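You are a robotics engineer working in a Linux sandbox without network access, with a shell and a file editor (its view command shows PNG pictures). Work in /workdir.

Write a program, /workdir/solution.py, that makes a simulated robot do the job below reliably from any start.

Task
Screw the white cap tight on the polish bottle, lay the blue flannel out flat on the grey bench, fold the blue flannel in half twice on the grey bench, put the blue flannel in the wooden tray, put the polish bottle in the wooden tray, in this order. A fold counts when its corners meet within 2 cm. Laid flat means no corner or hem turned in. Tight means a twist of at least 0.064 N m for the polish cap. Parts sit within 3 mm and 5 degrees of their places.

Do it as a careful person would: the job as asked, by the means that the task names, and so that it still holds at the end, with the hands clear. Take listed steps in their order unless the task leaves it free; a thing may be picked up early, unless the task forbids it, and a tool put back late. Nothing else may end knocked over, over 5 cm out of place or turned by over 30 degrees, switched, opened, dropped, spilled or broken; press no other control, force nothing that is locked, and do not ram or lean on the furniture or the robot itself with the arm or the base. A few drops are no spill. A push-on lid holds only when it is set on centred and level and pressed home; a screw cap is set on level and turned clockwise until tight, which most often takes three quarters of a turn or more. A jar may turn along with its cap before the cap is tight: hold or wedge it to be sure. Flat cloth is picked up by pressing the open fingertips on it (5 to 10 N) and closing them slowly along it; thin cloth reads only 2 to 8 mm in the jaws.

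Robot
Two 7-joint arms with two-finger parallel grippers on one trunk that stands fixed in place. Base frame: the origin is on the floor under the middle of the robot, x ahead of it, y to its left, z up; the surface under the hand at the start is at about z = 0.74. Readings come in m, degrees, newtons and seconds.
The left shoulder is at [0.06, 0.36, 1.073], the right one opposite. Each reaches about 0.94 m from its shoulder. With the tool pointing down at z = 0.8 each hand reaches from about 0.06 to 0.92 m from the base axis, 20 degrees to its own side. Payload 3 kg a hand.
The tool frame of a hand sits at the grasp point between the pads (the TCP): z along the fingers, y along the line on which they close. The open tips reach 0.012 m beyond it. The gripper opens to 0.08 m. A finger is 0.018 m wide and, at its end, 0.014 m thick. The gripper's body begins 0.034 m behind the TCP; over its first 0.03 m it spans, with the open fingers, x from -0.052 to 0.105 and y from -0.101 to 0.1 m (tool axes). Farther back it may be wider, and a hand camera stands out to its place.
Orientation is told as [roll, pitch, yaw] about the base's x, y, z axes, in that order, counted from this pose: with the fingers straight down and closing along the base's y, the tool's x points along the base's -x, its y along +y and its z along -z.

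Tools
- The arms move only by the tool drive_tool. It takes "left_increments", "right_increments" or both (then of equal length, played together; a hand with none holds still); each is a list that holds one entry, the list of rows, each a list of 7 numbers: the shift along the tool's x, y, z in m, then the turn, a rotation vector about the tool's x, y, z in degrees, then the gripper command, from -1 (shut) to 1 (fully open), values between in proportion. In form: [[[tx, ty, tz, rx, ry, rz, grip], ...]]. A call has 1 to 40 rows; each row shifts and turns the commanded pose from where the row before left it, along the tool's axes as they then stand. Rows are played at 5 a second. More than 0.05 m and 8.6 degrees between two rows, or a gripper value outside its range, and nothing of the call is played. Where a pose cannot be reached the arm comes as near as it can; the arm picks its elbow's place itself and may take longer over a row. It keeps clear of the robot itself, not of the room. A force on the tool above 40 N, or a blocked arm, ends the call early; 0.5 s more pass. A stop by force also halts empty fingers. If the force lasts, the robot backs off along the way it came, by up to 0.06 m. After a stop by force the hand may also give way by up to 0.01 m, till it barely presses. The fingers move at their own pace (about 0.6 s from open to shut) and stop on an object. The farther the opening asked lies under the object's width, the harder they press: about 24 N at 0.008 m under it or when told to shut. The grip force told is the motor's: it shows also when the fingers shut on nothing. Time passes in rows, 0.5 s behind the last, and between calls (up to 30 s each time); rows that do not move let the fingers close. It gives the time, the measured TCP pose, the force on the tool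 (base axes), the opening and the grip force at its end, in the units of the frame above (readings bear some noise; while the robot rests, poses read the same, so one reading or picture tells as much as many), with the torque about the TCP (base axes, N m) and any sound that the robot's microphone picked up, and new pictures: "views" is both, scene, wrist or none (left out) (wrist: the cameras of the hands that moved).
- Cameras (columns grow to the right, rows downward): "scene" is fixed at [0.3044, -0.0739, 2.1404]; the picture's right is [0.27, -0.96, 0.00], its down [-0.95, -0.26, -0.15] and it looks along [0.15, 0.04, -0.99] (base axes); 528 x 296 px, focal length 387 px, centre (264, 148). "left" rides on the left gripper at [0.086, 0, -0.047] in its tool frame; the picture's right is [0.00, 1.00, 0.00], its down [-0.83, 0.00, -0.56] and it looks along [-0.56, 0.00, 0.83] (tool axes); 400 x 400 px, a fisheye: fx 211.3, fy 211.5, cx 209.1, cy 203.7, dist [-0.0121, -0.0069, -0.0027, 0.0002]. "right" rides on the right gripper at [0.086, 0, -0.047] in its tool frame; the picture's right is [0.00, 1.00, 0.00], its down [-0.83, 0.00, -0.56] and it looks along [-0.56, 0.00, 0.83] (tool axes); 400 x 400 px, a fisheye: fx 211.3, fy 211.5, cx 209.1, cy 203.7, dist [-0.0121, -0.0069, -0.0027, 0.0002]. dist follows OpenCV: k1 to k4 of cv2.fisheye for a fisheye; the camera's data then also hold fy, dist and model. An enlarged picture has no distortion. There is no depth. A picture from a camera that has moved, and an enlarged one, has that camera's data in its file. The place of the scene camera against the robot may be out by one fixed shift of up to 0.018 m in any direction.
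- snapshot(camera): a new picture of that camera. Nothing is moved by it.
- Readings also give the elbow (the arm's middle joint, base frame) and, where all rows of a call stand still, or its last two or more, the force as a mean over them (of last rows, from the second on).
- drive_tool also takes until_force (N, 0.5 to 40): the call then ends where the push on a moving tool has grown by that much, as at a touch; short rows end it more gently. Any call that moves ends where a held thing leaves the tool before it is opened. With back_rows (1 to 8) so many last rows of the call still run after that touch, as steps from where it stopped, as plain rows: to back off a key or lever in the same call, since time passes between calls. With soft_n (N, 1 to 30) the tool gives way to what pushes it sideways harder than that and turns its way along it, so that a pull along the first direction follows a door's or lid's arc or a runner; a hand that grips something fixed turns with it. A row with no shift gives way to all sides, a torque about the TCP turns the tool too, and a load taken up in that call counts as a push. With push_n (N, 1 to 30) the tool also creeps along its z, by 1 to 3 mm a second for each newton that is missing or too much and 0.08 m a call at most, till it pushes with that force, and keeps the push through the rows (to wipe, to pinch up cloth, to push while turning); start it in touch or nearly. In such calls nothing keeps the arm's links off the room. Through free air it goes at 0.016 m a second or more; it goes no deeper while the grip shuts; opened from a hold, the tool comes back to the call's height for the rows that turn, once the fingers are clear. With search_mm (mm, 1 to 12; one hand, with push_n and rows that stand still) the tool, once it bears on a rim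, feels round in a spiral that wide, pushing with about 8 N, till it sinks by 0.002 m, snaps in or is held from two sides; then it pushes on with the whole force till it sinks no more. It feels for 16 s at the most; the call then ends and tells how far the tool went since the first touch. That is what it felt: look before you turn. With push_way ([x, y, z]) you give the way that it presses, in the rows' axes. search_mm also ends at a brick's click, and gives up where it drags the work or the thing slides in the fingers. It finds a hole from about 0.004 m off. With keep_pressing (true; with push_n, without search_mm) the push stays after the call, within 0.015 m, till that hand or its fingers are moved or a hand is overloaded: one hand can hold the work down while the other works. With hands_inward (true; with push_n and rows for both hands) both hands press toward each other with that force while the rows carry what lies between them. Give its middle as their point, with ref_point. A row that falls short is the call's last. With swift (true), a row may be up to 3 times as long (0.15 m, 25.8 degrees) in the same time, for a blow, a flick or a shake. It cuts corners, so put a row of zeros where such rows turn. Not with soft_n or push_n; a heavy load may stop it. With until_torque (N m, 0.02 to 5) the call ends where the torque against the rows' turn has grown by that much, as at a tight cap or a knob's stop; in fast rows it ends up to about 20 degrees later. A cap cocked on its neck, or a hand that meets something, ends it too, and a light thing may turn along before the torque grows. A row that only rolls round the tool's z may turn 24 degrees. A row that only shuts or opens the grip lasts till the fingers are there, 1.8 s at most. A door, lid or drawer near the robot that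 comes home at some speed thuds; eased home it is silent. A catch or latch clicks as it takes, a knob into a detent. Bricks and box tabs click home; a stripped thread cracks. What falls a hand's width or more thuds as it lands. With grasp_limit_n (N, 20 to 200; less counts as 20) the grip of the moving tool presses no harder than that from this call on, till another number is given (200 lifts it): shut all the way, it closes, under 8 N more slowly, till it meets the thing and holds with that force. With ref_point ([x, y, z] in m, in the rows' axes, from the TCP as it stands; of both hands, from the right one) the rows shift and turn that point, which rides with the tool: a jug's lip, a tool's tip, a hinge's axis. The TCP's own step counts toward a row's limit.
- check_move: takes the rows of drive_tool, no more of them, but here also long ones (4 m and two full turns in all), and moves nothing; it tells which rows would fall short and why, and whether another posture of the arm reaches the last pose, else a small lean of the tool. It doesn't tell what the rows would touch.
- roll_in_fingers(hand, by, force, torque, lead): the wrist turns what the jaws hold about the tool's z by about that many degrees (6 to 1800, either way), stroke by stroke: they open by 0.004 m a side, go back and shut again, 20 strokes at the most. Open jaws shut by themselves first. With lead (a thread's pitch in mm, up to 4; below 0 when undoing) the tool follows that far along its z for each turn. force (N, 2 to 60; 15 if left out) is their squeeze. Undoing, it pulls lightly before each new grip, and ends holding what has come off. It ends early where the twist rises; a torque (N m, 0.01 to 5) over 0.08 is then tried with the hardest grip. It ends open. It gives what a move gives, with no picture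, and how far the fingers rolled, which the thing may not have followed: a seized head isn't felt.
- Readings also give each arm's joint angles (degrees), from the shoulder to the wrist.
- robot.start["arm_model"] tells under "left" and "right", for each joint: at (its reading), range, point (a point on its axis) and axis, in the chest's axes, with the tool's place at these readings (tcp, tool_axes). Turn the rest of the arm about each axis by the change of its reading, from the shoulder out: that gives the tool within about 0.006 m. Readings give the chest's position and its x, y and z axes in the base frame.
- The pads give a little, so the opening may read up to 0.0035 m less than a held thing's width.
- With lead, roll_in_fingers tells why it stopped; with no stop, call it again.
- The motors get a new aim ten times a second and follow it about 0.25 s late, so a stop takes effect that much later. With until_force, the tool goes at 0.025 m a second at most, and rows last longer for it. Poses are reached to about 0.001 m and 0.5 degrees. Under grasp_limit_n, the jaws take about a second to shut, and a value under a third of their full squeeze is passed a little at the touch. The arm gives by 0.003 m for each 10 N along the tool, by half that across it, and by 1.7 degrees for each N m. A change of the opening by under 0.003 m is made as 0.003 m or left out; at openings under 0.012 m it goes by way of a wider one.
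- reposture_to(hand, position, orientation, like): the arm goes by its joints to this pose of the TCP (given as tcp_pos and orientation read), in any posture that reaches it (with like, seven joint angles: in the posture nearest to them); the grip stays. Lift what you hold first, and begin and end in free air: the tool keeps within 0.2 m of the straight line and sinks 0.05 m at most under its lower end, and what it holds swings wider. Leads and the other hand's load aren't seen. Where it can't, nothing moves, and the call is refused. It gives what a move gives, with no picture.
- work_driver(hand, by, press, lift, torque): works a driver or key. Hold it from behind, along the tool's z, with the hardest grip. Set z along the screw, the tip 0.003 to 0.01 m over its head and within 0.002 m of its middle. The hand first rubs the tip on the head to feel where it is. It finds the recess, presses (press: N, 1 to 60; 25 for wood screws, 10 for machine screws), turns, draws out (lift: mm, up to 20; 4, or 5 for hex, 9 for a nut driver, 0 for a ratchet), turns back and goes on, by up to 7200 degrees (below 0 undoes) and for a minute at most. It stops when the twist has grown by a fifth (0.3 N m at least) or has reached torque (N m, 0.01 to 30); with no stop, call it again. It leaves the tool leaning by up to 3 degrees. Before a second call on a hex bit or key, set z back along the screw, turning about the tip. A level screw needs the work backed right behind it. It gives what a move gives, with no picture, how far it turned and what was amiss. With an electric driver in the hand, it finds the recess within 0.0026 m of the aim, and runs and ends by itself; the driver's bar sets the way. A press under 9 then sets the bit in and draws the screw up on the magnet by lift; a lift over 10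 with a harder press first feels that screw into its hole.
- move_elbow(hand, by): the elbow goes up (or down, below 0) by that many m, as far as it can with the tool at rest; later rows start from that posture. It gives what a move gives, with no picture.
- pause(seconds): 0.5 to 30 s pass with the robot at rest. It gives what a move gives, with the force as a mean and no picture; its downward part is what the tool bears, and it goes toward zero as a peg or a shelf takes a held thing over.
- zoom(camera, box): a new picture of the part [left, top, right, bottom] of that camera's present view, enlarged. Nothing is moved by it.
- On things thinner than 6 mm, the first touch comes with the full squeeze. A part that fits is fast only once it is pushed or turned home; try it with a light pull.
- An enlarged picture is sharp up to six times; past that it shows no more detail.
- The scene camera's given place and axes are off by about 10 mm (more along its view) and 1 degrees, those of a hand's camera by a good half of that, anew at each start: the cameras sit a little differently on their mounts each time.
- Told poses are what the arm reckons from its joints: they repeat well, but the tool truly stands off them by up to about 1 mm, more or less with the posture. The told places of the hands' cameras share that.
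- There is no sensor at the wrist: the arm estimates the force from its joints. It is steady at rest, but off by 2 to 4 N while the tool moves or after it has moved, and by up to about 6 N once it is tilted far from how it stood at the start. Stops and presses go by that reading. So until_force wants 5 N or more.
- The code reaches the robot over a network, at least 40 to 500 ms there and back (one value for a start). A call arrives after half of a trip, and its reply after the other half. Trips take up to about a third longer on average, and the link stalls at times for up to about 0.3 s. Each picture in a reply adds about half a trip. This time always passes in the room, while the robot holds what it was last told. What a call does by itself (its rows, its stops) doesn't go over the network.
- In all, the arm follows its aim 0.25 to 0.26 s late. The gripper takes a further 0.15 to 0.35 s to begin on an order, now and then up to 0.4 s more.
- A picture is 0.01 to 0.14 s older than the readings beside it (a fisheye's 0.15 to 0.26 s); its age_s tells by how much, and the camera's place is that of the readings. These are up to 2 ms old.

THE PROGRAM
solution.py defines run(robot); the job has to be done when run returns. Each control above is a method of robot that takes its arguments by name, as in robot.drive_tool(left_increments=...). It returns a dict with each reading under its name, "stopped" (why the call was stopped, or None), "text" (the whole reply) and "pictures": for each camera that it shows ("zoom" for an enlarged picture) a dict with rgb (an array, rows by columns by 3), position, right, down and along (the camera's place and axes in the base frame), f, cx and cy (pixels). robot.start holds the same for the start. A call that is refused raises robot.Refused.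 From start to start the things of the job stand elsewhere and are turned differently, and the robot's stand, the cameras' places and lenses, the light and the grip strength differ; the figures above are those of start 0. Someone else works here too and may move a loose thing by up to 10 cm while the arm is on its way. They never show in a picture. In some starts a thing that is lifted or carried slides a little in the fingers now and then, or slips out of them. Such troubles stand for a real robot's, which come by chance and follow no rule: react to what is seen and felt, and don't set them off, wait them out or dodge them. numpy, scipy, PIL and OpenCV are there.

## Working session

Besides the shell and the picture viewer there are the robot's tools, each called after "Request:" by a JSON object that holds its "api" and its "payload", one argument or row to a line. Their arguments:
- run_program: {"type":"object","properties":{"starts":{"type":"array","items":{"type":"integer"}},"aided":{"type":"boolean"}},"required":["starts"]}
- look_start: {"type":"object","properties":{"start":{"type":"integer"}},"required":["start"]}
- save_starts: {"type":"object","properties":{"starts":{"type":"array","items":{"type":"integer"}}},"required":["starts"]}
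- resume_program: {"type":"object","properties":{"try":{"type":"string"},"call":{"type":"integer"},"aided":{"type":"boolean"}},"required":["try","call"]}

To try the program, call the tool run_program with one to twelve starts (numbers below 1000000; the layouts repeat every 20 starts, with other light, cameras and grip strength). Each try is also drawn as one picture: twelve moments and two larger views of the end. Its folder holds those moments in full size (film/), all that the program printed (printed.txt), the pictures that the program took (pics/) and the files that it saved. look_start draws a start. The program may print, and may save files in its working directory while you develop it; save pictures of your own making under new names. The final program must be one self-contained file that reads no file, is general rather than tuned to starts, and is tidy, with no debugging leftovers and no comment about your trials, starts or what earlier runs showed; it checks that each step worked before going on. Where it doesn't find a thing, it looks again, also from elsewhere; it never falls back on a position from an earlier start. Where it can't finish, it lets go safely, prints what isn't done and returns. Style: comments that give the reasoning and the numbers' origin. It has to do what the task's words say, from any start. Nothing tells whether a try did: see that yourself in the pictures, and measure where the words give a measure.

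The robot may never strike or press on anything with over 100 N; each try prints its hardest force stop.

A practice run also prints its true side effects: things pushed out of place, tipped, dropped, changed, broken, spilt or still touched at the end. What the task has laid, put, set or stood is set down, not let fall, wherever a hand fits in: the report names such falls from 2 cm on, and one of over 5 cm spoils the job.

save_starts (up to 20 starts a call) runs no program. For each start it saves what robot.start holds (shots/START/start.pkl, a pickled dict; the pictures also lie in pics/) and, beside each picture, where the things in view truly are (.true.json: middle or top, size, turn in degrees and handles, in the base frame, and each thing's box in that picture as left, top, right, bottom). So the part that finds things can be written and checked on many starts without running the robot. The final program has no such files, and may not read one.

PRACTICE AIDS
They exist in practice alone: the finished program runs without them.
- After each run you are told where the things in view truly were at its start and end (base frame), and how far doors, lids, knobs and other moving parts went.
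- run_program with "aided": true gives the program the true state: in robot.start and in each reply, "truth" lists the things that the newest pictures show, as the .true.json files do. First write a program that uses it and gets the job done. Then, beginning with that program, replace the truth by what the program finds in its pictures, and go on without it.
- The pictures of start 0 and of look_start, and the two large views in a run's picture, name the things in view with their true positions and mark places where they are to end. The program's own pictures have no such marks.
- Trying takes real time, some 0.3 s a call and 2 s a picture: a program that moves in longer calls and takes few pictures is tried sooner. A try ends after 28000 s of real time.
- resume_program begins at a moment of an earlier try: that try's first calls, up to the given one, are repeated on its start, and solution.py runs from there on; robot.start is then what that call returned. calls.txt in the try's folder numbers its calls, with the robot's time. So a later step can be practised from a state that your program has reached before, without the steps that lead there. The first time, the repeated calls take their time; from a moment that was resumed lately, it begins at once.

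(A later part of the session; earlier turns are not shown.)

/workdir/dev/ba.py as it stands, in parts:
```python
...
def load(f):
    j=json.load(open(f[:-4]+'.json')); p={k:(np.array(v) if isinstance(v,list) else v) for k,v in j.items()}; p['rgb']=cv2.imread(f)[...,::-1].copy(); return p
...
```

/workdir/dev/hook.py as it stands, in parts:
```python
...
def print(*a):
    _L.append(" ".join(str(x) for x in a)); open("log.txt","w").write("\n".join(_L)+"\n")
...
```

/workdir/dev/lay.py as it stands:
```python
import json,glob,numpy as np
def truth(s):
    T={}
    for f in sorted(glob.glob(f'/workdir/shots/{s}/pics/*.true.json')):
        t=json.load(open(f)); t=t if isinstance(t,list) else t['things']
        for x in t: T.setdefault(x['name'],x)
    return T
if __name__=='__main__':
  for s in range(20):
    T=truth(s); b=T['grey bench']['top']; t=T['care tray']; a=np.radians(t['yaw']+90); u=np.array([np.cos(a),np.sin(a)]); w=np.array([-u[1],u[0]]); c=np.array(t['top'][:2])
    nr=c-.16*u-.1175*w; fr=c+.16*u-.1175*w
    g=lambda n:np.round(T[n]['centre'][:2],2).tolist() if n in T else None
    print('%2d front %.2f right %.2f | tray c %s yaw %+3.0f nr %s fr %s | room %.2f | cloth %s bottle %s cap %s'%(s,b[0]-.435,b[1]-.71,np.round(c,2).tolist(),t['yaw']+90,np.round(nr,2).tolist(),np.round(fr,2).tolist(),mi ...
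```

```bash
cd /workdir; cat dev/hook.py dev/site0.py dev/exp.py dev/mk.sh dev/st.py dev/keeps.py dev/pm.py
```

```text
import time as _time, pickle as _pickle, os as _os, sys as _sys
_L=[]; _D=[]; TRUTH={}
def print(*a):
    _L.append(" ".join(str(x) for x in a)); open("log.txt","w").write("\n".join(_L)+"\n")
def _r(v,n=3): return np.round(np.asarray(v,float),n).tolist()
def _see(r):
    for t in r.get('truth') or []: TRUTH[t['name']]=t
def cloth(tag=''):
    f=TRUTH.get('blue flannel')
    if not f: return None
    C=np.array(f['own_corners'])
    print('S',tag,C.tolist(),f['lies_open'],f['top_z'],'sides',[round(float(np.linalg.norm(C[i]-C[(i+1)%4])),3) for i in range(4)]); return C
def keep(tag,*things):
    _D.append((tag,things,dict(TRUTH))); _pickle.dump(_D,open('keep.pkl','wb'))
class Spy:
    def __init__(s,robot): s.r=robot; s.start=robot.start; s.Refused=robot.Refused; s.n=0; s.t=robot.start.get('time_s',0); _see(robot.start)
    def __getattr__(s,name):
        def call(**kw):
            t0=_time.time(); r=getattr(s.r,name)(**kw); s.n+=1; _see(r)
            for k,p in (r.get('pictures') or {}).items(): cv2.imwrite('c%03d_%s.jpg'%(s.n,k),p['rgb'][:,:,::-1],[1,92])
            f=_sys._getframe(1)
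            while f.f_code.co_name in('go','must','can'): f=f.f_back
            tag='%d %s:%s'%(s.n,f.f_code.co_name,f.f_lineno)
            ex=' | '.join(l for l in r['text'].split('\n') if not l.startswith(('left_','right_','chest','time_s','left joints','right joints','stopped','stops so far')))
            if name=='check_move': print(tag,'check',ex[:200])
            elif 'time_s' in r and 'left_tcp_pos' in r:
                hs=[h for h in HANDS if h+'_increments' in kw or kw.get('hand')==h] or HANDS
                print(tag,'t%.0f+%.1f(%.0f)'%(r['time_s'],r['time_s']-s.t,_time.time()-t0),*['%s%s%s w%.1f F%s'%(h[0],_r(r[h+'_tcp_pos']),np.round(r[h+'_orientation']).astype(int).tolist(),1000*r[h+'_width'],np.round(r[h+'_contact_force']).astype(int).tolist()) for h in hs],(r['stopped'] or '')[:110],ex[:220]); s.t=r['time_s']
            return r
        return call
class Site0:
    def __init__(s):
        b=TRUTH['grey bench']['top']; t=TRUTH['care tray']; s.front=b[0]-.435; s.right=b[1]-.71
        a=np.radians(t['yaw']+90); s.left=t['top'][1]-0.1175*np.cos(a)-0.16*abs(np.sin(a))-0.02
        s.flannel=np.array(TRUTH['blue flannel']['centre'][:2])
def begin(robot):
    robot=Spy(robot); arms=Arms(robot); eyes=Eyes(arms); eyes.calibrate(); print('cal',{h:_r(1000*e,1) for h,e in eyes.error.items()},eyes.white)
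    site=Site0(); return arms,eyes,site,Flannel(arms,eyes,site)
START=int(_os.getcwd().split('start')[-1])
def T(): return np.array(TRUTH['blue flannel']['own_corners'])
def pinch2(F,P,w,span,together,push=7):
    arms=F.arms; q={h:pose(P[h],0.763,bearing(w)-180*(h==LEFT)) for h in HANDS}
    q[LEFT]=reaching(LEFT,moved(q[LEFT],z=0.752),17,-w); q[LEFT][2]=0.763
    arms.must({h:[(moved(arms.pose[h],z=max(arms.pose[h][2],0.80)),span),moved(q[h],z=0.80),q[h]] for h in HANDS})
    for h in HANDS: arms.go({h:[moved(q[h],z=0.748)]},step=0.002,until_force=5)
    n=max(4,int(span/0.004)); path=[None]+[(None,span*(1-k/n)) for k in range(n+1)]
    if together: arms.go({h:path for h in HANDS},push_n=push)
    else:
        for h in (RIGHT,LEFT): arms.go({h:path},push_n=push)
    arms.must({h:[moved(arms.pose[h],up=0.012)] for h in HANDS},look=True)
    C=T(); u=np.array([w[1],-w[0]]); out=[]
    for h in HANDS:
        d=C[:,:2]-arms.pose[h][:2]; out.append((h[0],arms.width[h],np.round(1000*d@u).astype(int).tolist()))
    return out
def unpinch2(F,span):
    arms=F.arms
    for h in HANDS: arms.go({h:[moved(arms.pose[h],z=0.748)]},step=0.002,until_force=5)
    n=max(4,int(span/0.004)); arms.go({h:[None]+[(None,span*k/n) for k in range(n+1)] for h in HANDS},push_n=5)
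    arms.must({h:[moved(arms.pose[h],z=0.83)] for h in HANDS},look=True)

def carry_lay(F,end,beta,D,ll=0,rl=0):
    arms=F.arms; P={h:arms.pose[h].copy() for h in HANDS}
    mid=(P[LEFT]+P[RIGHT])[:2]/2; gap=(P[LEFT]-P[RIGHT])[:2]; L=np.linalg.norm(gap); b0=bearing(gap); u=heading(beta-90)
    def both(m,z,b,a,c):
        q={LEFT:pose(m+heading(b)*L/2,z,P[LEFT][3]+b-b0,-heading(90)*a),RIGHT:pose(m-heading(b)*L/2,z,P[RIGHT][3]+b-b0,heading(90)*c)}
        q[LEFT]=reaching(LEFT,q[LEFT]); return q
    def go(ps,**k): arms.must({h:[p[h] for p in ps] for h in HANDS},**k)
    top=BENCH+TIPS+D+0.01
    go([both(mid,top,b0,min(ll,15),rl)],step=0.025,look=True); cloth('hang')
    s=end-u*(D+0.04)
    go([both(mid+(s-mid)*k/4,top,b0+(beta-b0)*k/4,min(ll,15)+(ll-min(ll,15))*k/4,rl) for k in range(1,5)],step=0.025,turn=6)
    go([both(s+u*a,z,beta,max(l*ll,min(ll,10)),r*rl) for a,z,l,r in [(0.35*D,top-0.3*D,.85,1),(0.8*D,top-0.72*D,.55,1),(D+0.02,0.78,.3,.7),(D+0.04,0.765,.25,.6)]],step=0.018)
    arms.must({h:[(None,0.03)]*3+[moved(arms.pose[h],z=0.86)] for h in HANDS})
def rect(out):
    box=cv2.minAreaRect(out.astype('f4')); print('# box',_r(box[1])); c=np.array(box[0]); B=cv2.boxPoints(box); e=[B[1]-B[0],B[2]-B[1]]; e.sort(key=lambda v:abs(unit(v)[0])); w=unit(e[0]); w=w*np.sign(w[1]); return c,w,np.array([w[1],-w[0]])
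def hit(out,c,d):
    r=out-c; k=np.abs(r@[d[1],-d[0]])<0.02; k&=r@d>0; return c+d*np.median(r[k]@d)


def sscoop(F,h,edge,inw,yaw,o,out,lean,push=7,share=1.0,lean2=None,n=None,high=0.80):
    """outer pad's face starts `out` outside the edge; the inner finger stays still"""
    arms=F.arms; sn=np.sin(np.radians(lean)); z=BENCH+TIPS+(o/2+0.014)*sn; lean2=lean if lean2 is None else lean2
    q=pose(edge+inw*(o/2-out-0.012*sn),z+0.012,yaw,inw*lean); P=arms.pose[h]
    arms.must({h:[(moved(P,z=max(P[2],high)),o),moved(q,z=max(P[2],high)),moved(q,z=z+0.03),q]})
    arms.go({h:[moved(q,z=z-0.008)]},step=0.002,until_force=5); n=n or int(o/0.004); p=arms.pose[h]
    arms.go({h:[None]*2+[(moved(p,inw*share*o/2*k/n,up=-o/2*sn*k/n,lean=inw*(lean+(lean2-lean)*(k/n)**2)),o*(1-k/n)) for k in range(n+1)]+[None]*2},push_n=push)
    pin=arms.pose[h].copy()
    arms.must({h:[moved(pin,up=0.03,lean=(0,0))]},look=True); return pin
def letgo(F,h,inw,o=0.05,z=0.76):
    arms=F.arms; p=moved(arms.pose[h],z=z)
    arms.must({h:[p]+[(moved(p,-inw*o/2*k/4),o*k/4) for k in range(1,5)]+[None]*3+[moved(p,-inw*o/2,z=0.82)]},step=0.015,look=True)

def hit1(out,p,d,wide=0.008):
    r=out-p; k=(np.abs(r@[d[1],-d[0]])<wide)&(r@d>0); return p+d*np.median(r[k]@d)
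def run(robot):
    arms,eyes,site,F=begin(robot); v=(START//20)%12
    try:
        pinch=Flannel.pinch; ins=[.031,.036,.042][v%3]
        def pinch_(s,h,tip,way,tw):
            r=pinch(s,h,tip,way,tw,ins if tw else INSET); arms.must({h:[None]},look=True); cloth('pinched'); return r
        Flannel.pinch=pinch_; un=Flannel.unpinch
        def un_(s,h,way,span):
            if h==LEFT: arms.must({h:[None]},look=True); cloth('before')
            un(s,h,way,span)
        Flannel.unpinch=un_
        try: F.spread(1)
        except Failed as e: print(e); F.look(); cloth('flat')
        if TRUTH['blue flannel']['lies_open']<0.95: return
        C=T()[:,:2]; o=np.argsort([(bearing(p-C.mean(0))-90)%360 for p in C]); C=C[o]
        w=unit(C[0]+C[3]-C[1]-C[2]); u=unit(C[2]-C[1])
        pinch2(F,{LEFT:C[0]+u*0.197-0.016*w,RIGHT:C[1]+u*0.197+0.016*w},np.array([-u[1],u[0]]),0.046,False)
        end=np.array([max(site.front+0.175,0.52),site.left-0.03])
        carry_lay(F,end,176,LONG/2,45,15)
        F.middle=end-0.09*heading(86); F.radius=0.21; out=F.look(); C=cloth('fold1')[:,:2]
        c,w,u=rect(out); R=hit(out,c,-w); L=hit(out,c,w)
        o,zr,wipe=[(.045,.764,0),(.036,.764,0),(.045,.772,0),(.045,.762,1),(.036,.762,1),(.04,.78,0)][v//2]; print('# variant',o,zr,wipe)
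        b=R+w*0.021; far=hit1(out,b,u); near=hit1(out,b,-u); pin={}; tgt={}
        pin[RIGHT]=sscoop(F,RIGHT,far,-u,bearing(w),o,0.005,1.8,high=0.85); cloth('scoop'); tgt[RIGHT]=near+(far-pin[RIGHT][:2])@u*u
        print('# right far',_r(far),'near',_r(near),'pin',_r(pin[RIGHT]),'tgt',_r(tgt[RIGHT]))
        arms.must({RIGHT:[moved(arms.pose[RIGHT],z=0.775,lean=w*28)]})
        b=L-w*0.018; far=hit1(out,b,u); near=hit1(out,b,-u)
        arms.must({LEFT:[pose(far+[-0.05,0.1],0.92,bearing(w)-180)]})
        pin[LEFT]=sscoop(F,LEFT,far,-u,bearing(w)-180,*((o,0.005,1.8) if v%2 else (0.042,-0.012,0))); cloth('scoop'); tgt[LEFT]=near+(far-pin[LEFT][:2])@u*u
        print('# left far',_r(far),'near',_r(near),'pin',_r(pin[LEFT]),'tgt',_r(tgt[LEFT]))
        P={h:arms.pose[h].copy() for h in HANDS}
        arms.must({h:[pose(P[h][:2]+(tgt[h]-P[h][:2])*s,z,P[h][3],-SIDE[h]*w*12) for s,z in [(.2,.805),(.4,.84),(.5,.845),(.6,.84),(.85,.80),(1,zr)]] for h in HANDS},step=0.02,look=True); cloth('down')
        arms.must({h:[(moved(arms.pose[h],-u*0.03*k/4),0.06*k/4) for k in range(1,5)]+[None]*2 for h in HANDS},look=True); cloth('open')
        if wipe: arms.must({h:[moved(arms.pose[h],-u*0.05)] for h in HANDS},step=0.01,look=True); cloth('wiped')
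        arms.must({h:[moved(arms.pose[h],z=0.86)] for h in HANDS})
        F.middle=c-u*0.07; F.radius=0.16; out=F.look(); C=cloth('fold2')
        if np.linalg.norm(C[:,None]-C[None],axis=-1).max()>0.08: return
        c,w,u=rect(out); o,lean=[(.035,7),(.045,6),(.055,5)][v%3]; print('# scoop',o,lean); H=RIGHT; e=1
        sscoop(F,H,hit(out,c,u),-u,bearing(w),o,0.005,lean,high=0.85); cloth('scoop')
        t=TRUTH['care tray']; a=heading(t['yaw']+90); near=np.array(t['top'][:2])-a*0.155; D=0.165-o*0.9
        s=near+a*0.02; top=0.745+TIPS+D+0.01; P=arms.pose[H]; yaw=bearing(a)+90
        arms.must({H:[moved(P,-u*0.06,z=0.85),moved(P,-u*0.10,z=top+0.04)]},step=0.025,look=True); cloth('hang')
        arms.must({H:[pose((s[0]+0.03,P[1]),top+0.05,yaw),pose(s+a*0.03,top+0.05,yaw)]+[pose(s+a*x,z,yaw) for x,z in [(0,top),(0.35*D,top-0.3*D),(0.8*D,top-0.72*D),(D+0.01,0.785),(D+0.02,0.77)]]},step=0.02,look=True); cloth('down')
        arms.must({H:[(moved(arms.pose[H],a*0.03*k/4),0.06*k/4) for k in range(1,5)]+[None]*2+[moved(arms.pose[H],a*0.03,z=0.88)]})
        F.middle=near+a*0.1; out=F.look(); C=cloth('tray')
    except Failed as e: print('FAILED',e)
cd /workdir; cat src/a_motion.py src/b_vision.py src/c_cloth.py dev/hook.py dev/site0.py dev/exp.py > solution.py; python3 -c "import ast;ast.parse(open('solution.py').read())"
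# compact summary: corner offsets (mm) from their mean, and the largest distance
import sys,glob,re,numpy as np,ast
for f in sorted(glob.glob('/workdir/runs/'+sys.argv[1]+'/log.txt'),key=lambda f:int(f.split('start')[-1].split('/')[0])):
    print('==',f.split('/')[-2]); L=open(f).read().split('\n')
    for i,l in enumerate(L):
        m=re.match(r'S (\w+) (\[\[.*\]\]) (\S+) (\S+)',l)
        if m and re.match(sys.argv[2],m[1]):
            C=np.array(ast.literal_eval(m[2]))*1000; D=np.linalg.norm(C[:,None]-C[None],axis=-1); v=lambda d:'(%d,%d)'%tuple(np.round(d[:2]))
            if float(m[3])>0.7: s='sides %d %d %d %d'%(D[0,1],D[1,2],D[2,3],D[3,0])
            elif D.max()>250: s='0-3 %s 1-2 %s'%(v(C[0]-C[3]),v(C[1]-C[2]))
            else: s=' '.join(v(c-C[3]) for c in C[:3])+' at %s MAX %d'%(v(C[3]),D.max())
            print(' %-7s %s top%d z%s %s'%(m[1],m[3],1000*float(m[4])-740,','.join('%d'%z for z in C[:,2]-739.5),s),*re.findall(r' (w\d+\.\d)',L[i-1]))
        elif l.startswith(('FAILED',)) or (l.startswith('#') and len(sys.argv)>3 and re.search(sys.argv[3],l)): print(' ',l[:160])
        elif 'out of reach,' in l or 'above 40' in l: print(' ',l[:70], l[l.find('(row'):][:90])
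import sys; sys.path.insert(0,'/workdir/dev')
import pickle,glob,cv2,numpy as np; from mont import mont
cols=int(sys.argv[1]); size=int(sys.argv[2]); tags=sys.argv[3].split(','); ims=[];L=[]
for pat in sys.argv[4:]:
  sl=slice(None)
  if '@' in pat: pat,s=pat.split('@'); sl=eval('np.s_['+s+']')
  for f in sorted(glob.glob('/workdir/runs/'+pat+'/keep.pkl')):
    for k,(tag,th,T) in [e for e in enumerate(pickle.load(open(f,'rb'))) if e[1][0] in tags][sl]:
        rgb,org,out=th[:3]; g=th[3] if len(th)>3 else 0.001; im=rgb[:,:,::-1].copy(); H,W=im.shape[:2]
        im=np.ascontiguousarray(im.transpose(1,0,2)[::-1,::-1]); sc=size/max(H,W); im=cv2.resize(im,None,fx=sc,fy=sc,interpolation=cv2.INTER_AREA if sc<1 else cv2.INTER_CUBIC)
        px=lambda p:(int((H-(p[1]-org[1])/g)*sc),int((W-(p[0]-org[0])/g)*sc))
        if out is not None:
            for p in out[::8]: cv2.circle(im,px(p),0,(0,255,255),1)
        if 'blue flannel' in T:
            for i,p in enumerate(T['blue flannel']['own_corners']): cv2.circle(im,px(p),3,(0,0,255),1); cv2.putText(im,str(i),tuple(np.add(px(p),(-14+7*i,14))),0,0.33,(0,0,255))
        ims.append(im);L.append(f.split('/')[-2].replace('start','')+' %d %s'%(k,tag)+(' %.2f'%T['blue flannel']['lies_open'] if 'blue flannel' in T else ''))
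mont(ims,'/workdir/dev/m.png',cols,1,L)
# montage of wrist pictures taken by calls whose log line matches a pattern
import sys; sys.path.insert(0,'/workdir/dev')
import glob,re,cv2,os,numpy as np; from mont import mont
cols=int(sys.argv[1]); sc=float(sys.argv[2]); pat=sys.argv[3]; crop=eval('np.s_['+sys.argv[4]+']'); ims=[];L=[]
for g in sys.argv[5:]:
  sl=slice(None)
  if '@' in g: g,s=g.split('@'); sl=eval('np.s_['+s+']')
  for f in sorted(glob.glob('/workdir/runs/'+g+'/log.txt')):
    d=os.path.dirname(f); got=[]
    for l in open(f):
        m=re.match(r'(\d+) (\S+)',l)
        if m and re.search(pat,l):
            for p in sorted(glob.glob(d+'/c%03d_*.jpg'%int(m[1]))): got.append((p,m[1]))
    for p,n in got[sl]:
        ims.append(cv2.resize(cv2.imread(p)[crop],None,fx=sc,fy=sc,interpolation=cv2.INTER_CUBIC)); L.append(d.split('start')[-1]+' '+os.path.basename(p)[1:6])
mont(ims,'/workdir/dev/m.png',cols,1,L)
```

```bash
cd /workdir; ls runs | tail -30; python3 dev/st.py '029*' 'flat|fold|scoop|open|wiped|tray' 'variant|# scoop' | cut -c1-150; python3 dev/keeps.py 6 230 look '029*@1:4'
```

```text
027_start214
027_start234
027_start34
027_start54
027_start74
027_start94
028_start114
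028_start134
028_start14
028_start154
028_start174
028_start194
028_start214
028_start234
028_start34
028_start54
028_start74
028_start94
029_start114
029_start134
029_start14
029_start154
029_start174
029_start194
029_start214
029_start234
029_start34
029_start54
029_start74
029_start94
== 029_start14
 flat    0.99 top9 z1,1,5,2 sides 313 391 305 392 w33.7
 fold1   0.52 top15 z2,5,3,1 0-3 (-9,-2) 1-2 (-11,-3) w29.5
  # variant 0.045 0.764 0
 scoop   0.49 top58 z2,58,27,1 0-3 (-9,-2) 1-2 (1,-1) w3.4
 scoop   0.45 top57 z2,43,16,1 0-3 (-9,-1) 1-2 (0,-14) w3.2
 open    0.26 top28 z2,4,23,1 (-9,-3) (-17,0) (-2,2) at (358,-301) MAX 24 w60.1 w59.8
 fold2   0.26 top23 z2,4,23,1 (-9,-3) (-17,0) (-2,2) at (358,-301) MAX 24 w59.8
  # scoop 0.035 7
 scoop   0.23 top58 z2,4,22,1 (-9,-2) (-16,1) (3,3) at (362,-300) MAX 26 w3.8
 tray    0.25 top36 z6,8,29,6 (-19,-8) (-23,-7) (-28,-20) at (495,-31) MAX 41 w59.9
== 029_start34
 flat    0.99 top8 z2,1,6,1 sides 312 391 295 373 w33.8
 fold1   0.51 top19 z19,2,1,10 0-3 (-18,-24) 1-2 (-11,-7) w30.5
  # variant 0.045 0.764 0
 scoop   0.48 top56 z19,56,29,10 0-3 (-18,-25) 1-2 (-1,-5) w2.9
 scoop   0.46 top56 z10,43,20,5 0-3 (-23,-23) 1-2 (-2,-16) w3.8
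 open    0.26 top35 z9,9,9,2 (-25,-22) (-30,-20) (-1,-12) at (374,-279) MAX 36 w60.5 w60.5
 fold2   0.26 top33 z5,5,13,2 (-25,-22) (-31,-21) (-12,-16) at (374,-279) MAX 37 w60.5
  # scoop 0.045 6
 scoop   0.24 top55 z6,5,11,2 (-23,-24) (-29,-22) (-12,-13) at (367,-281) MAX 36 w7.7
 tray    0.22 top47 z6,6,19,9 (-52,2) (-56,-24) (-47,-11) at (511,-21) MAX 61 w59.5
== 029_start54
 flat    0.98 top16 z1,1,7,1 sides 313 394 272 344 w33.8
 fold1   0.51 top21 z21,3,1,15 0-3 (-19,-27) 1-2 (-8,-6) w29.8
  # variant 0.036 0.764 0
 scoop   0.5 top43 z15,38,1,11 0-3 (-19,-27) 1-2 (-36,-3) w2.5
 scoop   0.47 top48 z18,25,1,12 0-3 (-19,-27) 1-2 (-42,-16) w2.5
 open    0.27 top35 z1,13,1,3 (-22,-24) (-32,-19) (183,67) at (377,-287) MAX 231 w60.3 w60.3
 fold2   0.28 top35 z1,14,1,3 (-22,-24) (-31,-20) (183,67) at (377,-287) MAX 231 w60.3
== 029_start74
 flat    0.99 top9 z2,1,7,1 sides 313 390 307 390 w34.2
 fold1   0.51 top13 z4,6,4,1 0-3 (-9,-2) 1-2 (-11,-6) w29.6
  # variant 0.036 0.764 0
 scoop   0.49 top47 z5,26,28,1 0-3 (-4,-6) 1-2 (2,4) w3.2
  FAILED stopped in row 2 (left hand): the held thing left the tool; the commanded pose is now the measured one
== 029_start94
 flat    0.99 top14 z1,1,7,5 sides 312 393 309 386 w33.5
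 fold1   0.52 top17 z9,3,1,1 0-3 (-9,-7) 1-2 (-10,-7) w30.5
  # variant 0.045 0.772 0
 scoop   0.48 top49 z10,47,23,1 0-3 (-6,-9) 1-2 (-1,2) w3.8
 scoop   0.45 top51 z10,38,16,1 0-3 (-5,-9) 1-2 (-1,-9) w1.9
 open    0.24 top33 z2,26,12,1 (-5,-8) (0,7) (13,4) at (361,-304) MAX 28 w59.9 w59.7
  70 survey:398 t163+0.7(1) r[0.356, -0.291, 0.859][0, -12, 87] w59.7 F[ (row 1: joint 3, 4 at its end (1 is at the shoulder); short by 0.021 m and 0.
  FAILED a pose was out of reach
== 029_start114
 flat    0.99 top8 z1,1,6,1 sides 313 391 310 389 w33.9
 fold1   0.52 top15 z2,7,6,1 0-3 (-9,-1) 1-2 (-10,-6) w29.8
  # variant 0.045 0.772 0
 scoop   0.48 top60 z2,60,28,1 0-3 (-10,-1) 1-2 (-2,-3) w3.5
 scoop   0.47 top56 z2,45,18,1 0-3 (-10,-1) 1-2 (-3,-16) w0.6
 open    0.27 top38 z2,21,21,1 (-9,-1) (-5,9) (22,1) at (346,-300) MAX 36 w60.2 w59.8
  70 survey:398 t174+0.9(2) r[0.357, -0.291, 0.859][0, -12, 87] w59.8 F[ (row 1: joint 3, 4 at its end (1 is at the shoulder); short by 0.022 m and 0.
  FAILED a pose was out of reach
== 029_start134
 flat    1.0 top6 z1,1,6,1 sides 313 392 308 393 w33.9
 fold1   0.51 top17 z1,1,1,1 0-3 (-12,-3) 1-2 (-10,-8) w30.5
  # variant 0.045 0.762 1
 scoop   0.47 top60 z2,60,27,1 0-3 (-11,-4) 1-2 (-1,-9) w3.1
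 scoop   0.45 top56 z2,45,19,1 0-3 (-10,-3) 1-2 (-2,-21) w1.7
 open    0.26 top41 z3,7,19,1 (-10,-5) (-19,-6) (4,-1) at (359,-296) MAX 26 w60.2 w59.6
 wiped   0.26 top43 z2,2,13,1 (-10,-4) (-19,-5) (-5,2) at (359,-297) MAX 19 w60.2 w59.6
  69 run:752 t167+1.6(2) l[0.331, -0.132, 0.827][0, -12, -93] w60.2 F[0, (row 2: joint 4 at its end (1 is at the shoulder); short by 0.019 m and 0.0 d
  FAILED a pose was out of reach
== 029_start154
 flat    0.99 top11 z1,1,7,1 sides 312 393 296 371 w33.8
 fold1   0.51 top17 z17,6,4,10 0-3 (-16,-24) 1-2 (-9,-5) w29.8
  # variant 0.045 0.762 1
 scoop   0.48 top53 z16,44,28,10 0-3 (-17,-24) 1-2 (0,9) w4.0
 scoop   0.44 top59 z17,36,18,10 0-3 (-17,-22) 1-2 (-1,1) w2.1
 open    0.27 top31 z1,14,18,2 (-23,-22) (-18,-24) (-13,-29) at (374,-285) MAX 35 w59.9 w59.7
 wiped   0.27 top33 z1,1,10,2 (-23,-22) (-21,-35) (-26,-29) at (374,-285) MAX 40 w59.9 w59.7
  69 run:752 t178+1.4(4) l[0.32, -0.131, 0.827][0, -12, -93] w59.9 F[-2, (row 2: joint 4 at its end (1 is at the shoulder); short by 0.021 m and 0.0 d
  FAILED a pose was out of reach
== 029_start174
 flat    0.99 top8 z2,1,7,1 sides 313 392 282 362 w34.3
 fold1   0.51 top16 z1,3,1,2 0-3 (-41,-34) 1-2 (-11,-7) w29.5
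  # variant 0.036 0.762 1
 scoop   0.49 top46 z1,42,28,2 0-3 (-40,-35) 1-2 (-1,-8) w2.5
 scoop   0.46 top51 z1,29,20,2 0-3 (-41,-34) 1-2 (-1,-14) w4.6
 open    0.26 top31 z1,12,7,2 (-40,-35) (-34,-35) (-20,-21) at (389,-271) MAX 53 w60.1 w59.8
 wiped   0.26 top34 z1,4,5,2 (-40,-35) (-38,-35) (-27,-28) at (389,-271) MAX 53 w60.1 w59.8
  69 run:752 t160+1.1(5) l[0.335, -0.128, 0.828][0, -12, -93] w60.1 F[1, (row 2: joint 4 at its end (1 is at the shoulder); short by 0.021 m and 0.0 d
  FAILED a pose was out of reach
== 029_start194
 flat    0.99 top7 z1,1,6,2 sides 314 391 307 393 w33.6
 fold1   0.51 top16 z2,3,1,1 0-3 (-10,-4) 1-2 (-10,-6) w30.4
  # variant 0.036 0.762 1
 scoop   0.48 top47 z1,26,27,1 0-3 (-4,-11) 1-2 (0,-2) w2.4
 scoop   0.46 top54 z1,18,19,1 0-3 (-4,-11) 1-2 (0,-1) w0.0
 open    0.26 top49 z2,18,6,1 (-4,-11) (5,9) (25,9) at (354,-304) MAX 35 w60.0 w60.4
 wiped   0.26 top49 z2,15,7,1 (-4,-11) (-9,9) (13,10) at (354,-304) MAX 27 w60.0 w60.4
  71 survey:398 t167+1.2(2) r[0.321, -0.268, 0.916][0, -10, 86] w60.4 F[ (row 3: joint 5, 6 at its end (1 is at the shoulder); short by 0.038 m and 2.
  FAILED a pose was out of reach
== 029_start214
 flat    0.99 top7 z2,1,5,4 sides 313 392 308 391 w34.0
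 fold1   0.51 top16 z3,3,1,1 0-3 (-10,-8) 1-2 (-9,-5) w29.4
  # variant 0.04 0.78 0
 scoop   0.49 top46 z3,46,31,1 0-3 (-10,-8) 1-2 (0,-1) w2.6
 scoop   0.46 top50 z4,34,21,1 0-3 (-9,-5) 1-2 (-1,-8) w1.7
 open    0.25 top43 z4,22,15,1 (-8,-5) (-17,-3) (-2,5) at (364,-297) MAX 27 w60.1 w60.1
 fold2   0.25 top42 z4,23,15,1 (-8,-5) (-16,-3) (-1,5) at (364,-297) MAX 27 w60.1
  # scoop 0.045 6
 scoop   0.23 top52 z3,4,11,1 (-7,-6) (-20,-3) (-3,8) at (366,-306) MAX 21 w3.0
 tray    0.24 top58 z6,7,26,6 (13,-30) (-12,-34) (0,-56) at (482,-21) MAX 59 w60.1
== 029_start234
 flat    0.99 top8 z1,1,8,1 sides 313 393 281 360 w33.9
 fold1   0.51 top18 z1,2,1,3 0-3 (-45,-40) 1-2 (-11,-5) w30.4
  # variant 0.04 0.78 0
 scoop   0.47 top60 z1,60,28,5 0-3 (-30,-47) 1-2 (1,7) w3.5
 scoop   0.46 top54 z1,47,17,4 0-3 (-31,-48) 1-2 (1,-9) w0.0
 open    0.25 top43 z1,7,16,2 (-32,-47) (-71,-21) (-44,-27) at (394,-273) MAX 74 w60.2 w59.8
 fold2   0.25 top43 z1,7,16,2 (-32,-47) (-71,-21) (-44,-27) at (394,-273) MAX 74 w59.8
  # scoop 0.055 5
 scoop   0.2 top59 z1,9,17,2 (-30,-48) (-68,-23) (-38,-31) at (388,-272) MAX 72 w4.8
 tray    0.2 top59 z9,28,22,7 (2,-42) (-49,-40) (-31,-51) at (512,-7) MAX 66 w60.5
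```

View /workdir/dev/m.png

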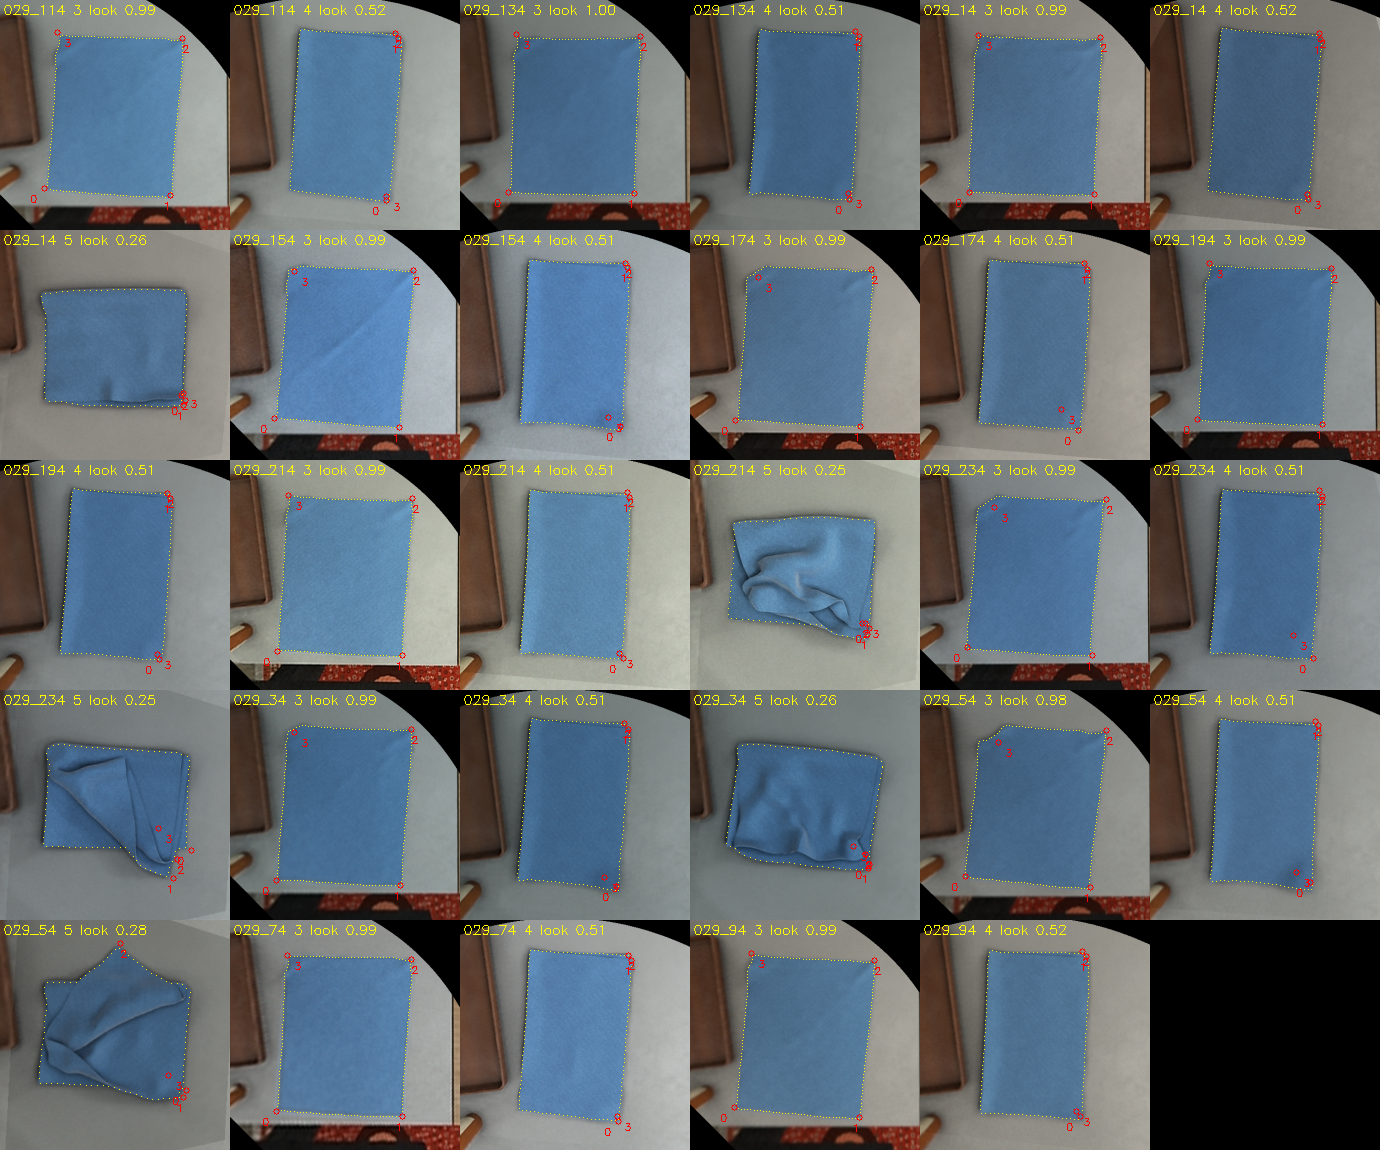

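```bash
cd /workdir; ls runs/029_start14 | head -50 | tr '\n' ' '; echo; for r in 024 025 026 027 028; do echo "#### $r"; python3 dev/st.py "$r*" 'fold2|tray|fold3|again|laid' 'variant' | cut -c1-130 | head -44; done
```

```text
c001_left.jpg c001_right.jpg c002_left.jpg c002_right.jpg c003_left.jpg c003_right.jpg c004_left.jpg c004_right.jpg c005_left.jpg c005_right.jpg c006_left.jpg c006_right.jpg c008_right.jpg c009_zoom.jpg c011_right.jpg c017_right.jpg c021_left.jpg c027_left.jpg c031_left.jpg c041_right.jpg c042_zoom.jpg c048_left.jpg c048_right.jpg c049_left.jpg c049_right.jpg c054_right.jpg c055_zoom.jpg c059_right.jpg c065_left.jpg c066_left.jpg c066_right.jpg c067_left.jpg c067_right.jpg c070_right.jpg c071_zoom.jpg c075_right.jpg c076_right.jpg c077_right.jpg c079_right.jpg c080_zoom.jpg calls.txt film film.png keep.pkl log.txt pics printed.txt solution.py 
#### 024
== 024_start8
== 024_start28
== 024_start48
#### 025
== 025_start14
 laid    0.5 top28 z1,1,1,1 0-3 (4,-36) 1-2 (4,-10) w1.8 w2.7
 laid    0.29 top38 z1,1,1,1 (45,-134) (73,-126) (94,-58) at (363,-194) MAX 145 w2.4 w2.4
 fold2   0.3 top38 z1,1,1,1 (44,-137) (73,-128) (94,-59) at (362,-193) MAX 147 w30.4
== 025_start34
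 laid    0.53 top28 z1,1,1,1 0-3 (11,-52) 1-2 (12,-16) w2.6 w2.4
 laid    0.3 top31 z2,1,10,9 (56,-126) (55,-108) (31,-56) at (357,-210) MAX 138 w3.1 w2.4
 fold2   0.32 top31 z2,1,8,7 (56,-123) (57,-106) (32,-54) at (355,-212) MAX 135 w30.5
== 025_start54
 laid    0.51 top27 z4,1,2,1 0-3 (-26,34) 1-2 (-32,-10) w3.2 w2.9
 laid    0.3 top52 z5,1,1,1 (47,-66) (66,-92) (123,128) at (367,-229) MAX 227 w2.1 w2.3
 fold2   0.32 top48 z2,1,1,1 (45,-64) (68,-92) (123,129) at (366,-229) MAX 227 w30.4
== 025_start74
 laid    0.56 top28 z2,1,2,1 0-3 (-54,5) 1-2 (-62,-75) w2.2 w3.0
 laid    0.19 top55 z1,1,1,1 (-40,-25) (94,12) (48,69) at (398,-171) MAX 139 w2.2 w0.0
 fold2   0.18 top49 z2,1,1,1 (-39,-24) (94,12) (47,69) at (397,-172) MAX 137 w30.0
== 025_start94
 laid    0.49 top29 z2,3,1,1 0-3 (-9,-7) 1-2 (-11,-4) w2.7 w2.7
 laid    0.27 top33 z3,1,1,2 (34,-141) (47,-130) (55,-56) at (366,-175) MAX 145 w2.4 w2.4
 fold2   0.29 top33 z3,1,1,3 (38,-145) (50,-132) (58,-59) at (363,-173) MAX 149 w30.5
== 025_start114
 laid    0.48 top28 z2,1,1,1 0-3 (-6,-8) 1-2 (-9,-8) w2.6 w2.6
  128 carry_lay:690 t392+3.3(23) l[0.348, -0.141, 0.92][0, 0, -91] w3.2  (row 12: the arm would meet the other arm; short by 0.008
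  FAILED a pose was out of reach
#### 026
== 026_start14
  55 along:696 t144+3.6(19) l[0.556, -0.132, 0.841][0, 0, -97] w59.6 F[0 (row 13: the arm would meet the other arm; short by 0.004
  FAILED a pose was out of reach
== 026_start34
  FAILED the flannel is not laid flat
== 026_start54
 fold2   0.26 top30 z2,1,3,4 (-1,-24) (25,-19) (-9,-10) at (465,-299) MAX 35 w29.8
 fold3   0.27 top26 z1,1,4,3 (-1,-18) (2,0) (-17,6) at (465,-312) MAX 29 w29.6
== 026_start74
 fold2   0.27 top34 z1,1,14,9 (12,-88) (45,-103) (-2,-16) at (431,-209) MAX 112 w30.4
== 026_start94
  55 along:696 t143+3.8(21) l[0.549, -0.125, 0.848][0, 0, -92] w79.9 F[- (row 13: the arm would meet the other arm; short by 0.029
  FAILED a pose was out of reach
== 026_start114
 fold2   0.27 top29 z5,1,3,3 (-2,-7) (42,-22) (7,-6) at (447,-295) MAX 47 w29.4
 fold3   0.28 top30 z1,1,1,5 (-48,-68) (-10,-89) (-52,37) at (489,-224) MAX 132 w29.8
== 026_start134
 fold2   0.26 top29 z4,1,5,6 (-3,-19) (18,-14) (-8,-5) at (465,-303) MAX 27 w29.7
 fold3   0.25 top30 z1,1,4,3 (10,-23) (-2,-2) (-21,12) at (483,-313) MAX 46 w30.2
== 026_start154
  FAILED the flannel is not laid flat
== 026_start174
 fold2   0.27 top43 z1,1,1,12 (18,-118) (67,-119) (54,-69) at (413,-183) MAX 137 w30.0
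== 026_start194
 fold2   0.28 top35 z1,1,1,1 (22,-105) (67,-116) (77,-41) at (407,-196) MAX 133 w29.6
== 026_start214
 fold2   0.17 top52 z3,2,1,1 (-5,3) (65,-63) (71,-54) at (434,-159) MAX 96 w30.0
== 026_start234
  FAILED the flannel is not laid flat
#### 027
== 027_start14
  # variant 1 0.045 0.004 2 7 1
  57 sscoop:705 t147+7.9(22) l[0.686, -0.144, 0.846][-2, -10, -97] w44.7 (row 27: the arm would meet the other arm; short by 0.022
  FAILED a pose was out of reach
== 027_start34
  # variant 1 0.045 0.004 0 7 1
  57 sscoop:705 t160+8.5(22) l[0.691, -0.15, 0.842][0, -10, -99] w45.6 F (row 28: the arm would meet the other arm; short by 0.011
  FAILED a pose was out of reach
== 027_start54
  # variant 1 0.036 -0.005 2 7 1
  58 sscoop:706 t154+0.8(3) l[0.685, -0.158, 0.767][-2, -10, -98] w35.9  (row 1: the arm is stretched; short by 0.003 m and 0.0 de
  59 sscoop:707 t155+1.2(4) l[0.684, -0.158, 0.762][-2, -10, -98] w35.9  (row 2: the arm is stretched; short by 0.0 m and 0.0 degr
 fold2   0.41 top34 z1,15,1,1 0-3 (-3,-18) 1-2 (-262,49) w49.8
== 027_start74
  # variant 1 0.055 0.004 2 7 1
  57 sscoop:705 t175+8.7(20) l[0.687, -0.151, 0.844][-2, -10, -96] w54.8 (row 27: the arm would meet the other arm; short by 0.011
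  FAILED a pose was out of reach
== 027_start94
  # variant 1 0.045 0.004 4 10 1
  57 sscoop:705 t141+8.2(24) l[0.682, -0.144, 0.846][-4, -10, -97] w44.8 (row 27: the arm would meet the other arm; short by 0.022
  FAILED a pose was out of reach
== 027_start114
  # variant 1 0.036 -0.005 0 10 1
  57 sscoop:705 t146+8.1(21) l[0.686, -0.154, 0.843][0, -10, -98] w36.5  (row 27: the arm would meet the other arm; short by 0.011
  FAILED a pose was out of reach
== 027_start134
  # variant 1 0.045 -0.012 0 15 1
  57 sscoop:705 t146+7.9(23) l[0.666, -0.147, 0.842][0, -10, -96] w44.5  (row 27: the arm would meet the other arm; short by 0.01 
  FAILED a pose was out of reach
== 027_start154
  # variant 1 0.045 0.004 2 7 0.5
  57 sscoop:705 t154+8.3(24) l[0.685, -0.147, 0.846][-2, -10, -97] w45.0 (row 27: the arm would meet the other arm; short by 0.022
  FAILED a pose was out of reach
== 027_start174
  # variant -1 0.045 0.004 2 7 1
  62 run:733 t154+1.0(5) l[0.687, -0.162, 0.765][0, -10, -98] w24.4 F[-1 (row 2: the arm is stretched; short by 0.006 m and 0.0 de
  FAILED a pose was out of reach
== 027_start194
  # variant -1 0.045 0.004 0 10 1
  57 sscoop:705 t143+5.9(8) l[0.404, -0.126, 0.841][0, -10, -96] w44.4 F (row 24: the arm would meet the other arm; short by 0.004
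  FAILED a pose was out of reach
== 027_start214
  # variant -1 0.055 0.004 4 7 1
  63 run:734 t155+0.8(2) l[0.691, -0.161, 0.785][0, -10, -98] w49.8 F[-1 (row 1: the arm would meet the other arm; short by 0.012 
#### 028
== 028_start14
== 028_start34
== 028_start54
== 028_start74
== 028_start94
== 028_start114
== 028_start134
== 028_start154
== 028_start174
== 028_start194
== 028_start214
== 028_start234
```

```bash
cd /workdir; python3 dev/lay.py; python3 - <<'E'
import json,glob
f=glob.glob('/workdir/shots/0/**/*scene*.true.json',recursive=True)[0]
for t in (json.load(open(f)) if isinstance(json.load(open(f)),list) else json.load(open(f))['things']): print(t)
E
```

```text
 0 front 0.31 right -0.59 | tray c [0.64, -0.01] yaw -12 nr [0.46, -0.1] fr [0.77, -0.16] | room 0.43 | cloth [0.52, -0.34] bottle [0.39, -0.17] cap [0.39, -0.02]
 1 front 0.31 right -0.59 | tray c [0.62, 0.02] yaw  +2 nr [0.46, -0.1] fr [0.78, -0.09] | room 0.49 | cloth [0.58, -0.37] bottle [0.41, 0.14] cap [0.32, -0.17]
 2 front 0.36 right -0.54 | tray c [0.75, 0.08] yaw  -1 nr [0.59, -0.03] fr [0.91, -0.04] | room 0.50 | cloth [0.63, -0.33] bottle [0.52, -0.02] cap [0.5, 0.06]
 3 front 0.41 right -0.49 | tray c [0.71, 0.1] yaw  +3 nr [0.56, -0.02] fr [0.88, -0.0] | room 0.47 | cloth [0.63, -0.26] bottle [0.44, 0.3] cap [0.46, -0.03]
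 4 front 0.31 right -0.59 | tray c [0.62, -0.02] yaw  +3 nr [0.46, -0.14] fr [0.78, -0.13] | room 0.45 | cloth [0.53, -0.34] bottle [0.37, -0.09] cap [0.37, -0.02]
 5 front 0.26 right -0.44 | tray c [0.63, 0.15] yaw  +0 nr [0.47, 0.04] fr [0.79, 0.04] | room 0.48 | cloth [0.51, -0.22] bottle [0.4, 0.24] cap [0.41, 0.01]
 6 front 0.26 right -0.64 | tray c [0.51, -0.06] yaw  +6 nr [0.36, -0.2] fr [0.68, -0.16] | room 0.45 | cloth [0.45, -0.41] bottle [0.39, -0.25] cap [0.3, 0.14]
 7 front 0.31 right -0.59 | tray c [0.72, 0.01] yaw +11 nr [0.58, -0.13] fr [0.9, -0.07] | room 0.46 | cloth [0.6, -0.4] bottle [0.48, -0.01] cap [0.36, 0.11]
 8 front 0.26 right -0.34 | tray c [0.62, 0.26] yaw  +2 nr [0.46, 0.14] fr [0.78, 0.15] | room 0.48 | cloth [0.47, -0.08] bottle [0.4, 0.23] cap [0.44, 0.05]
 9 front 0.36 right -0.54 | tray c [0.72, 0.03] yaw  -2 nr [0.56, -0.08] fr [0.88, -0.09] | room 0.45 | cloth [0.57, -0.32] bottle [0.49, 0.13] cap [0.48, 0.04]
10 front 0.26 right -0.64 | tray c [0.54, -0.04] yaw  -3 nr [0.38, -0.15] fr [0.7, -0.17] | room 0.48 | cloth [0.53, -0.47] bottle [0.32, 0.03] cap [0.32, -0.07]
11 front 0.41 right -0.49 | tray c [0.77, 0.11] yaw +11 nr [0.63, -0.04] fr [0.95, 0.02] | room 0.45 | cloth [0.63, -0.28] bottle [0.55, -0.06] cap [0.5, 0.18]
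12 front 0.41 right -0.59 | tray c [0.75, 0.01] yaw  +5 nr [0.6, -0.12] fr [0.92, -0.09] | room 0.47 | cloth [0.68, -0.38] bottle [0.5, 0.05] cap [0.53, -0.1]
13 front 0.41 right -0.49 | tray c [0.72, 0.08] yaw  +5 nr [0.57, -0.05] fr [0.89, -0.02] | room 0.44 | cloth [0.61, -0.26] bottle [0.46, 0.25] cap [0.44, -0.03]
14 front 0.26 right -0.54 | tray c [0.56, 0.05] yaw  +8 nr [0.42, -0.09] fr [0.73, -0.04] | room 0.45 | cloth [0.54, -0.29] bottle [0.34, -0.01] cap [0.35, 0.17]
15 front 0.26 right -0.44 | tray c [0.61, 0.14] yaw  -7 nr [0.44, 0.04] fr [0.75, -0.0] | room 0.44 | cloth [0.48, -0.21] bottle [0.3, -0.01] cap [0.37, 0.25]
16 front 0.41 right -0.69 | tray c [0.7, -0.09] yaw  -2 nr [0.54, -0.2] fr [0.86, -0.22] | room 0.48 | cloth [0.71, -0.46] bottle [0.49, 0.03] cap [0.46, -0.16]
17 front 0.26 right -0.64 | tray c [0.63, -0.03] yaw  -1 nr [0.47, -0.14] fr [0.79, -0.15] | room 0.50 | cloth [0.5, -0.39] bottle [0.34, 0.04] cap [0.37, -0.28]
18 front 0.36 right -0.54 | tray c [0.73, 0.03] yaw  -1 nr [0.57, -0.08] fr [0.89, -0.09] | room 0.46 | cloth [0.66, -0.28] bottle [0.49, 0.03] cap [0.47, 0.16]
19 front 0.36 right -0.59 | tray c [0.62, -0.02] yaw  -1 nr [0.46, -0.13] fr [0.78, -0.14] | room 0.45 | cloth [0.68, -0.34] bottle [0.44, -0.21] cap [0.43, 0.15]
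{'name': 'polish bottle', 'centre': [0.394, -0.174, 0.792], 'size': [0.042, 0.042, 0.104], 'yaw': -141.0, 'tilt': 0, 'foot_top_z': [0.74, 0.844], 'box': [285, 191, 299, 204]}
{'name': 'polish cap', 'centre': [0.394, -0.019, 0.748], 'size': [0.025, 0.025, 0.017], 'yaw': 93.0, 'tilt': 0, 'foot_top_z': [0.74, 0.757], 'box': [246, 183, 253, 190]}
{'name': 'blue flannel', 'centre': [0.525, -0.335, 0.76], 'corners': [[0.472, -0.205, 0.742], [0.429, -0.388, 0.741], [0.657, -0.385, 0.745], [0.618, -0.24, 0.743]], 'top_z': 0.801, 'own_corners': [[0.427, -0.298, 0.741], [0.526, -0.342, 0.741], [0.657, -0.385, 0.745], [0.472, -0.205, 0.742]], 'lies_open': 0.3, 'box': [305, 138, 365, 204]}
{'name': 'grey bench', 'top': [0.745, 0.118, 0.74], 'size': [1.42, 0.87], 'yaw': -90.0}
{'name': 'care tray', 'top': [0.637, -0.014, 0.745], 'size': [0.225, 0.31], 'yaw': -102.0}
{'name': 'wooden tray', 'centre': [0.637, -0.014, 0.752], 'size': [0.235, 0.32, 0.025], 'yaw': -102.0, 'tilt': 0, 'foot_top_z': [0.74, 0.765], 'box': [218, 71, 313, 174]}
{'name': 'black power plug', 'centre': [0.513, 0.188, 0.745], 'size': [0.01, 0.01, 0.04], 'yaw': -170.0, 'tilt': 90, 'foot_top_z': [0.74, 0.75]}
{'name': 'white power plug', 'centre': [0.463, 0.181, 0.745], 'size': [0.01, 0.01, 0.04], 'yaw': -168.0, 'tilt': 90, 'foot_top_z': [0.74, 0.75]}
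{'name': 'white power lead', 'centre': [0.463, 0.29, 0.742], 'corners': [[0.463, 0.381, 0.745], [0.463, 0.199, 0.745], [0.463, 0.199, 0.745], [0.463, 0.381, 0.745]], 'top_z': 0.745}
{'name': 'orange patch plug', 'centre': [0.413, 0.222, 0.746], 'size': [0.013, 0.013, 0.066], 'yaw': -160.0, 'tilt': 90, 'foot_top_z': [0.74, 0.753], 'box': [177, 160, 195, 166]}
{'name': 'black power lead', 'centre': [0.513, 0.34, 0.742], 'corners': [[0.513, 0.475, 0.745], [0.513, 0.206, 0.745], [0.513, 0.206, 0.745], [0.513, 0.475, 0.745]], 'top_z': 0.745}
{'name': 'orange patch lead', 'centre': [0.413, 0.325, 0.743], 'corners': [[0.413, 0.397, 0.747], [0.413, 0.253, 0.747], [0.413, 0.253, 0.747], [0.413, 0.397, 0.747]], 'top_z': 0.747}
```

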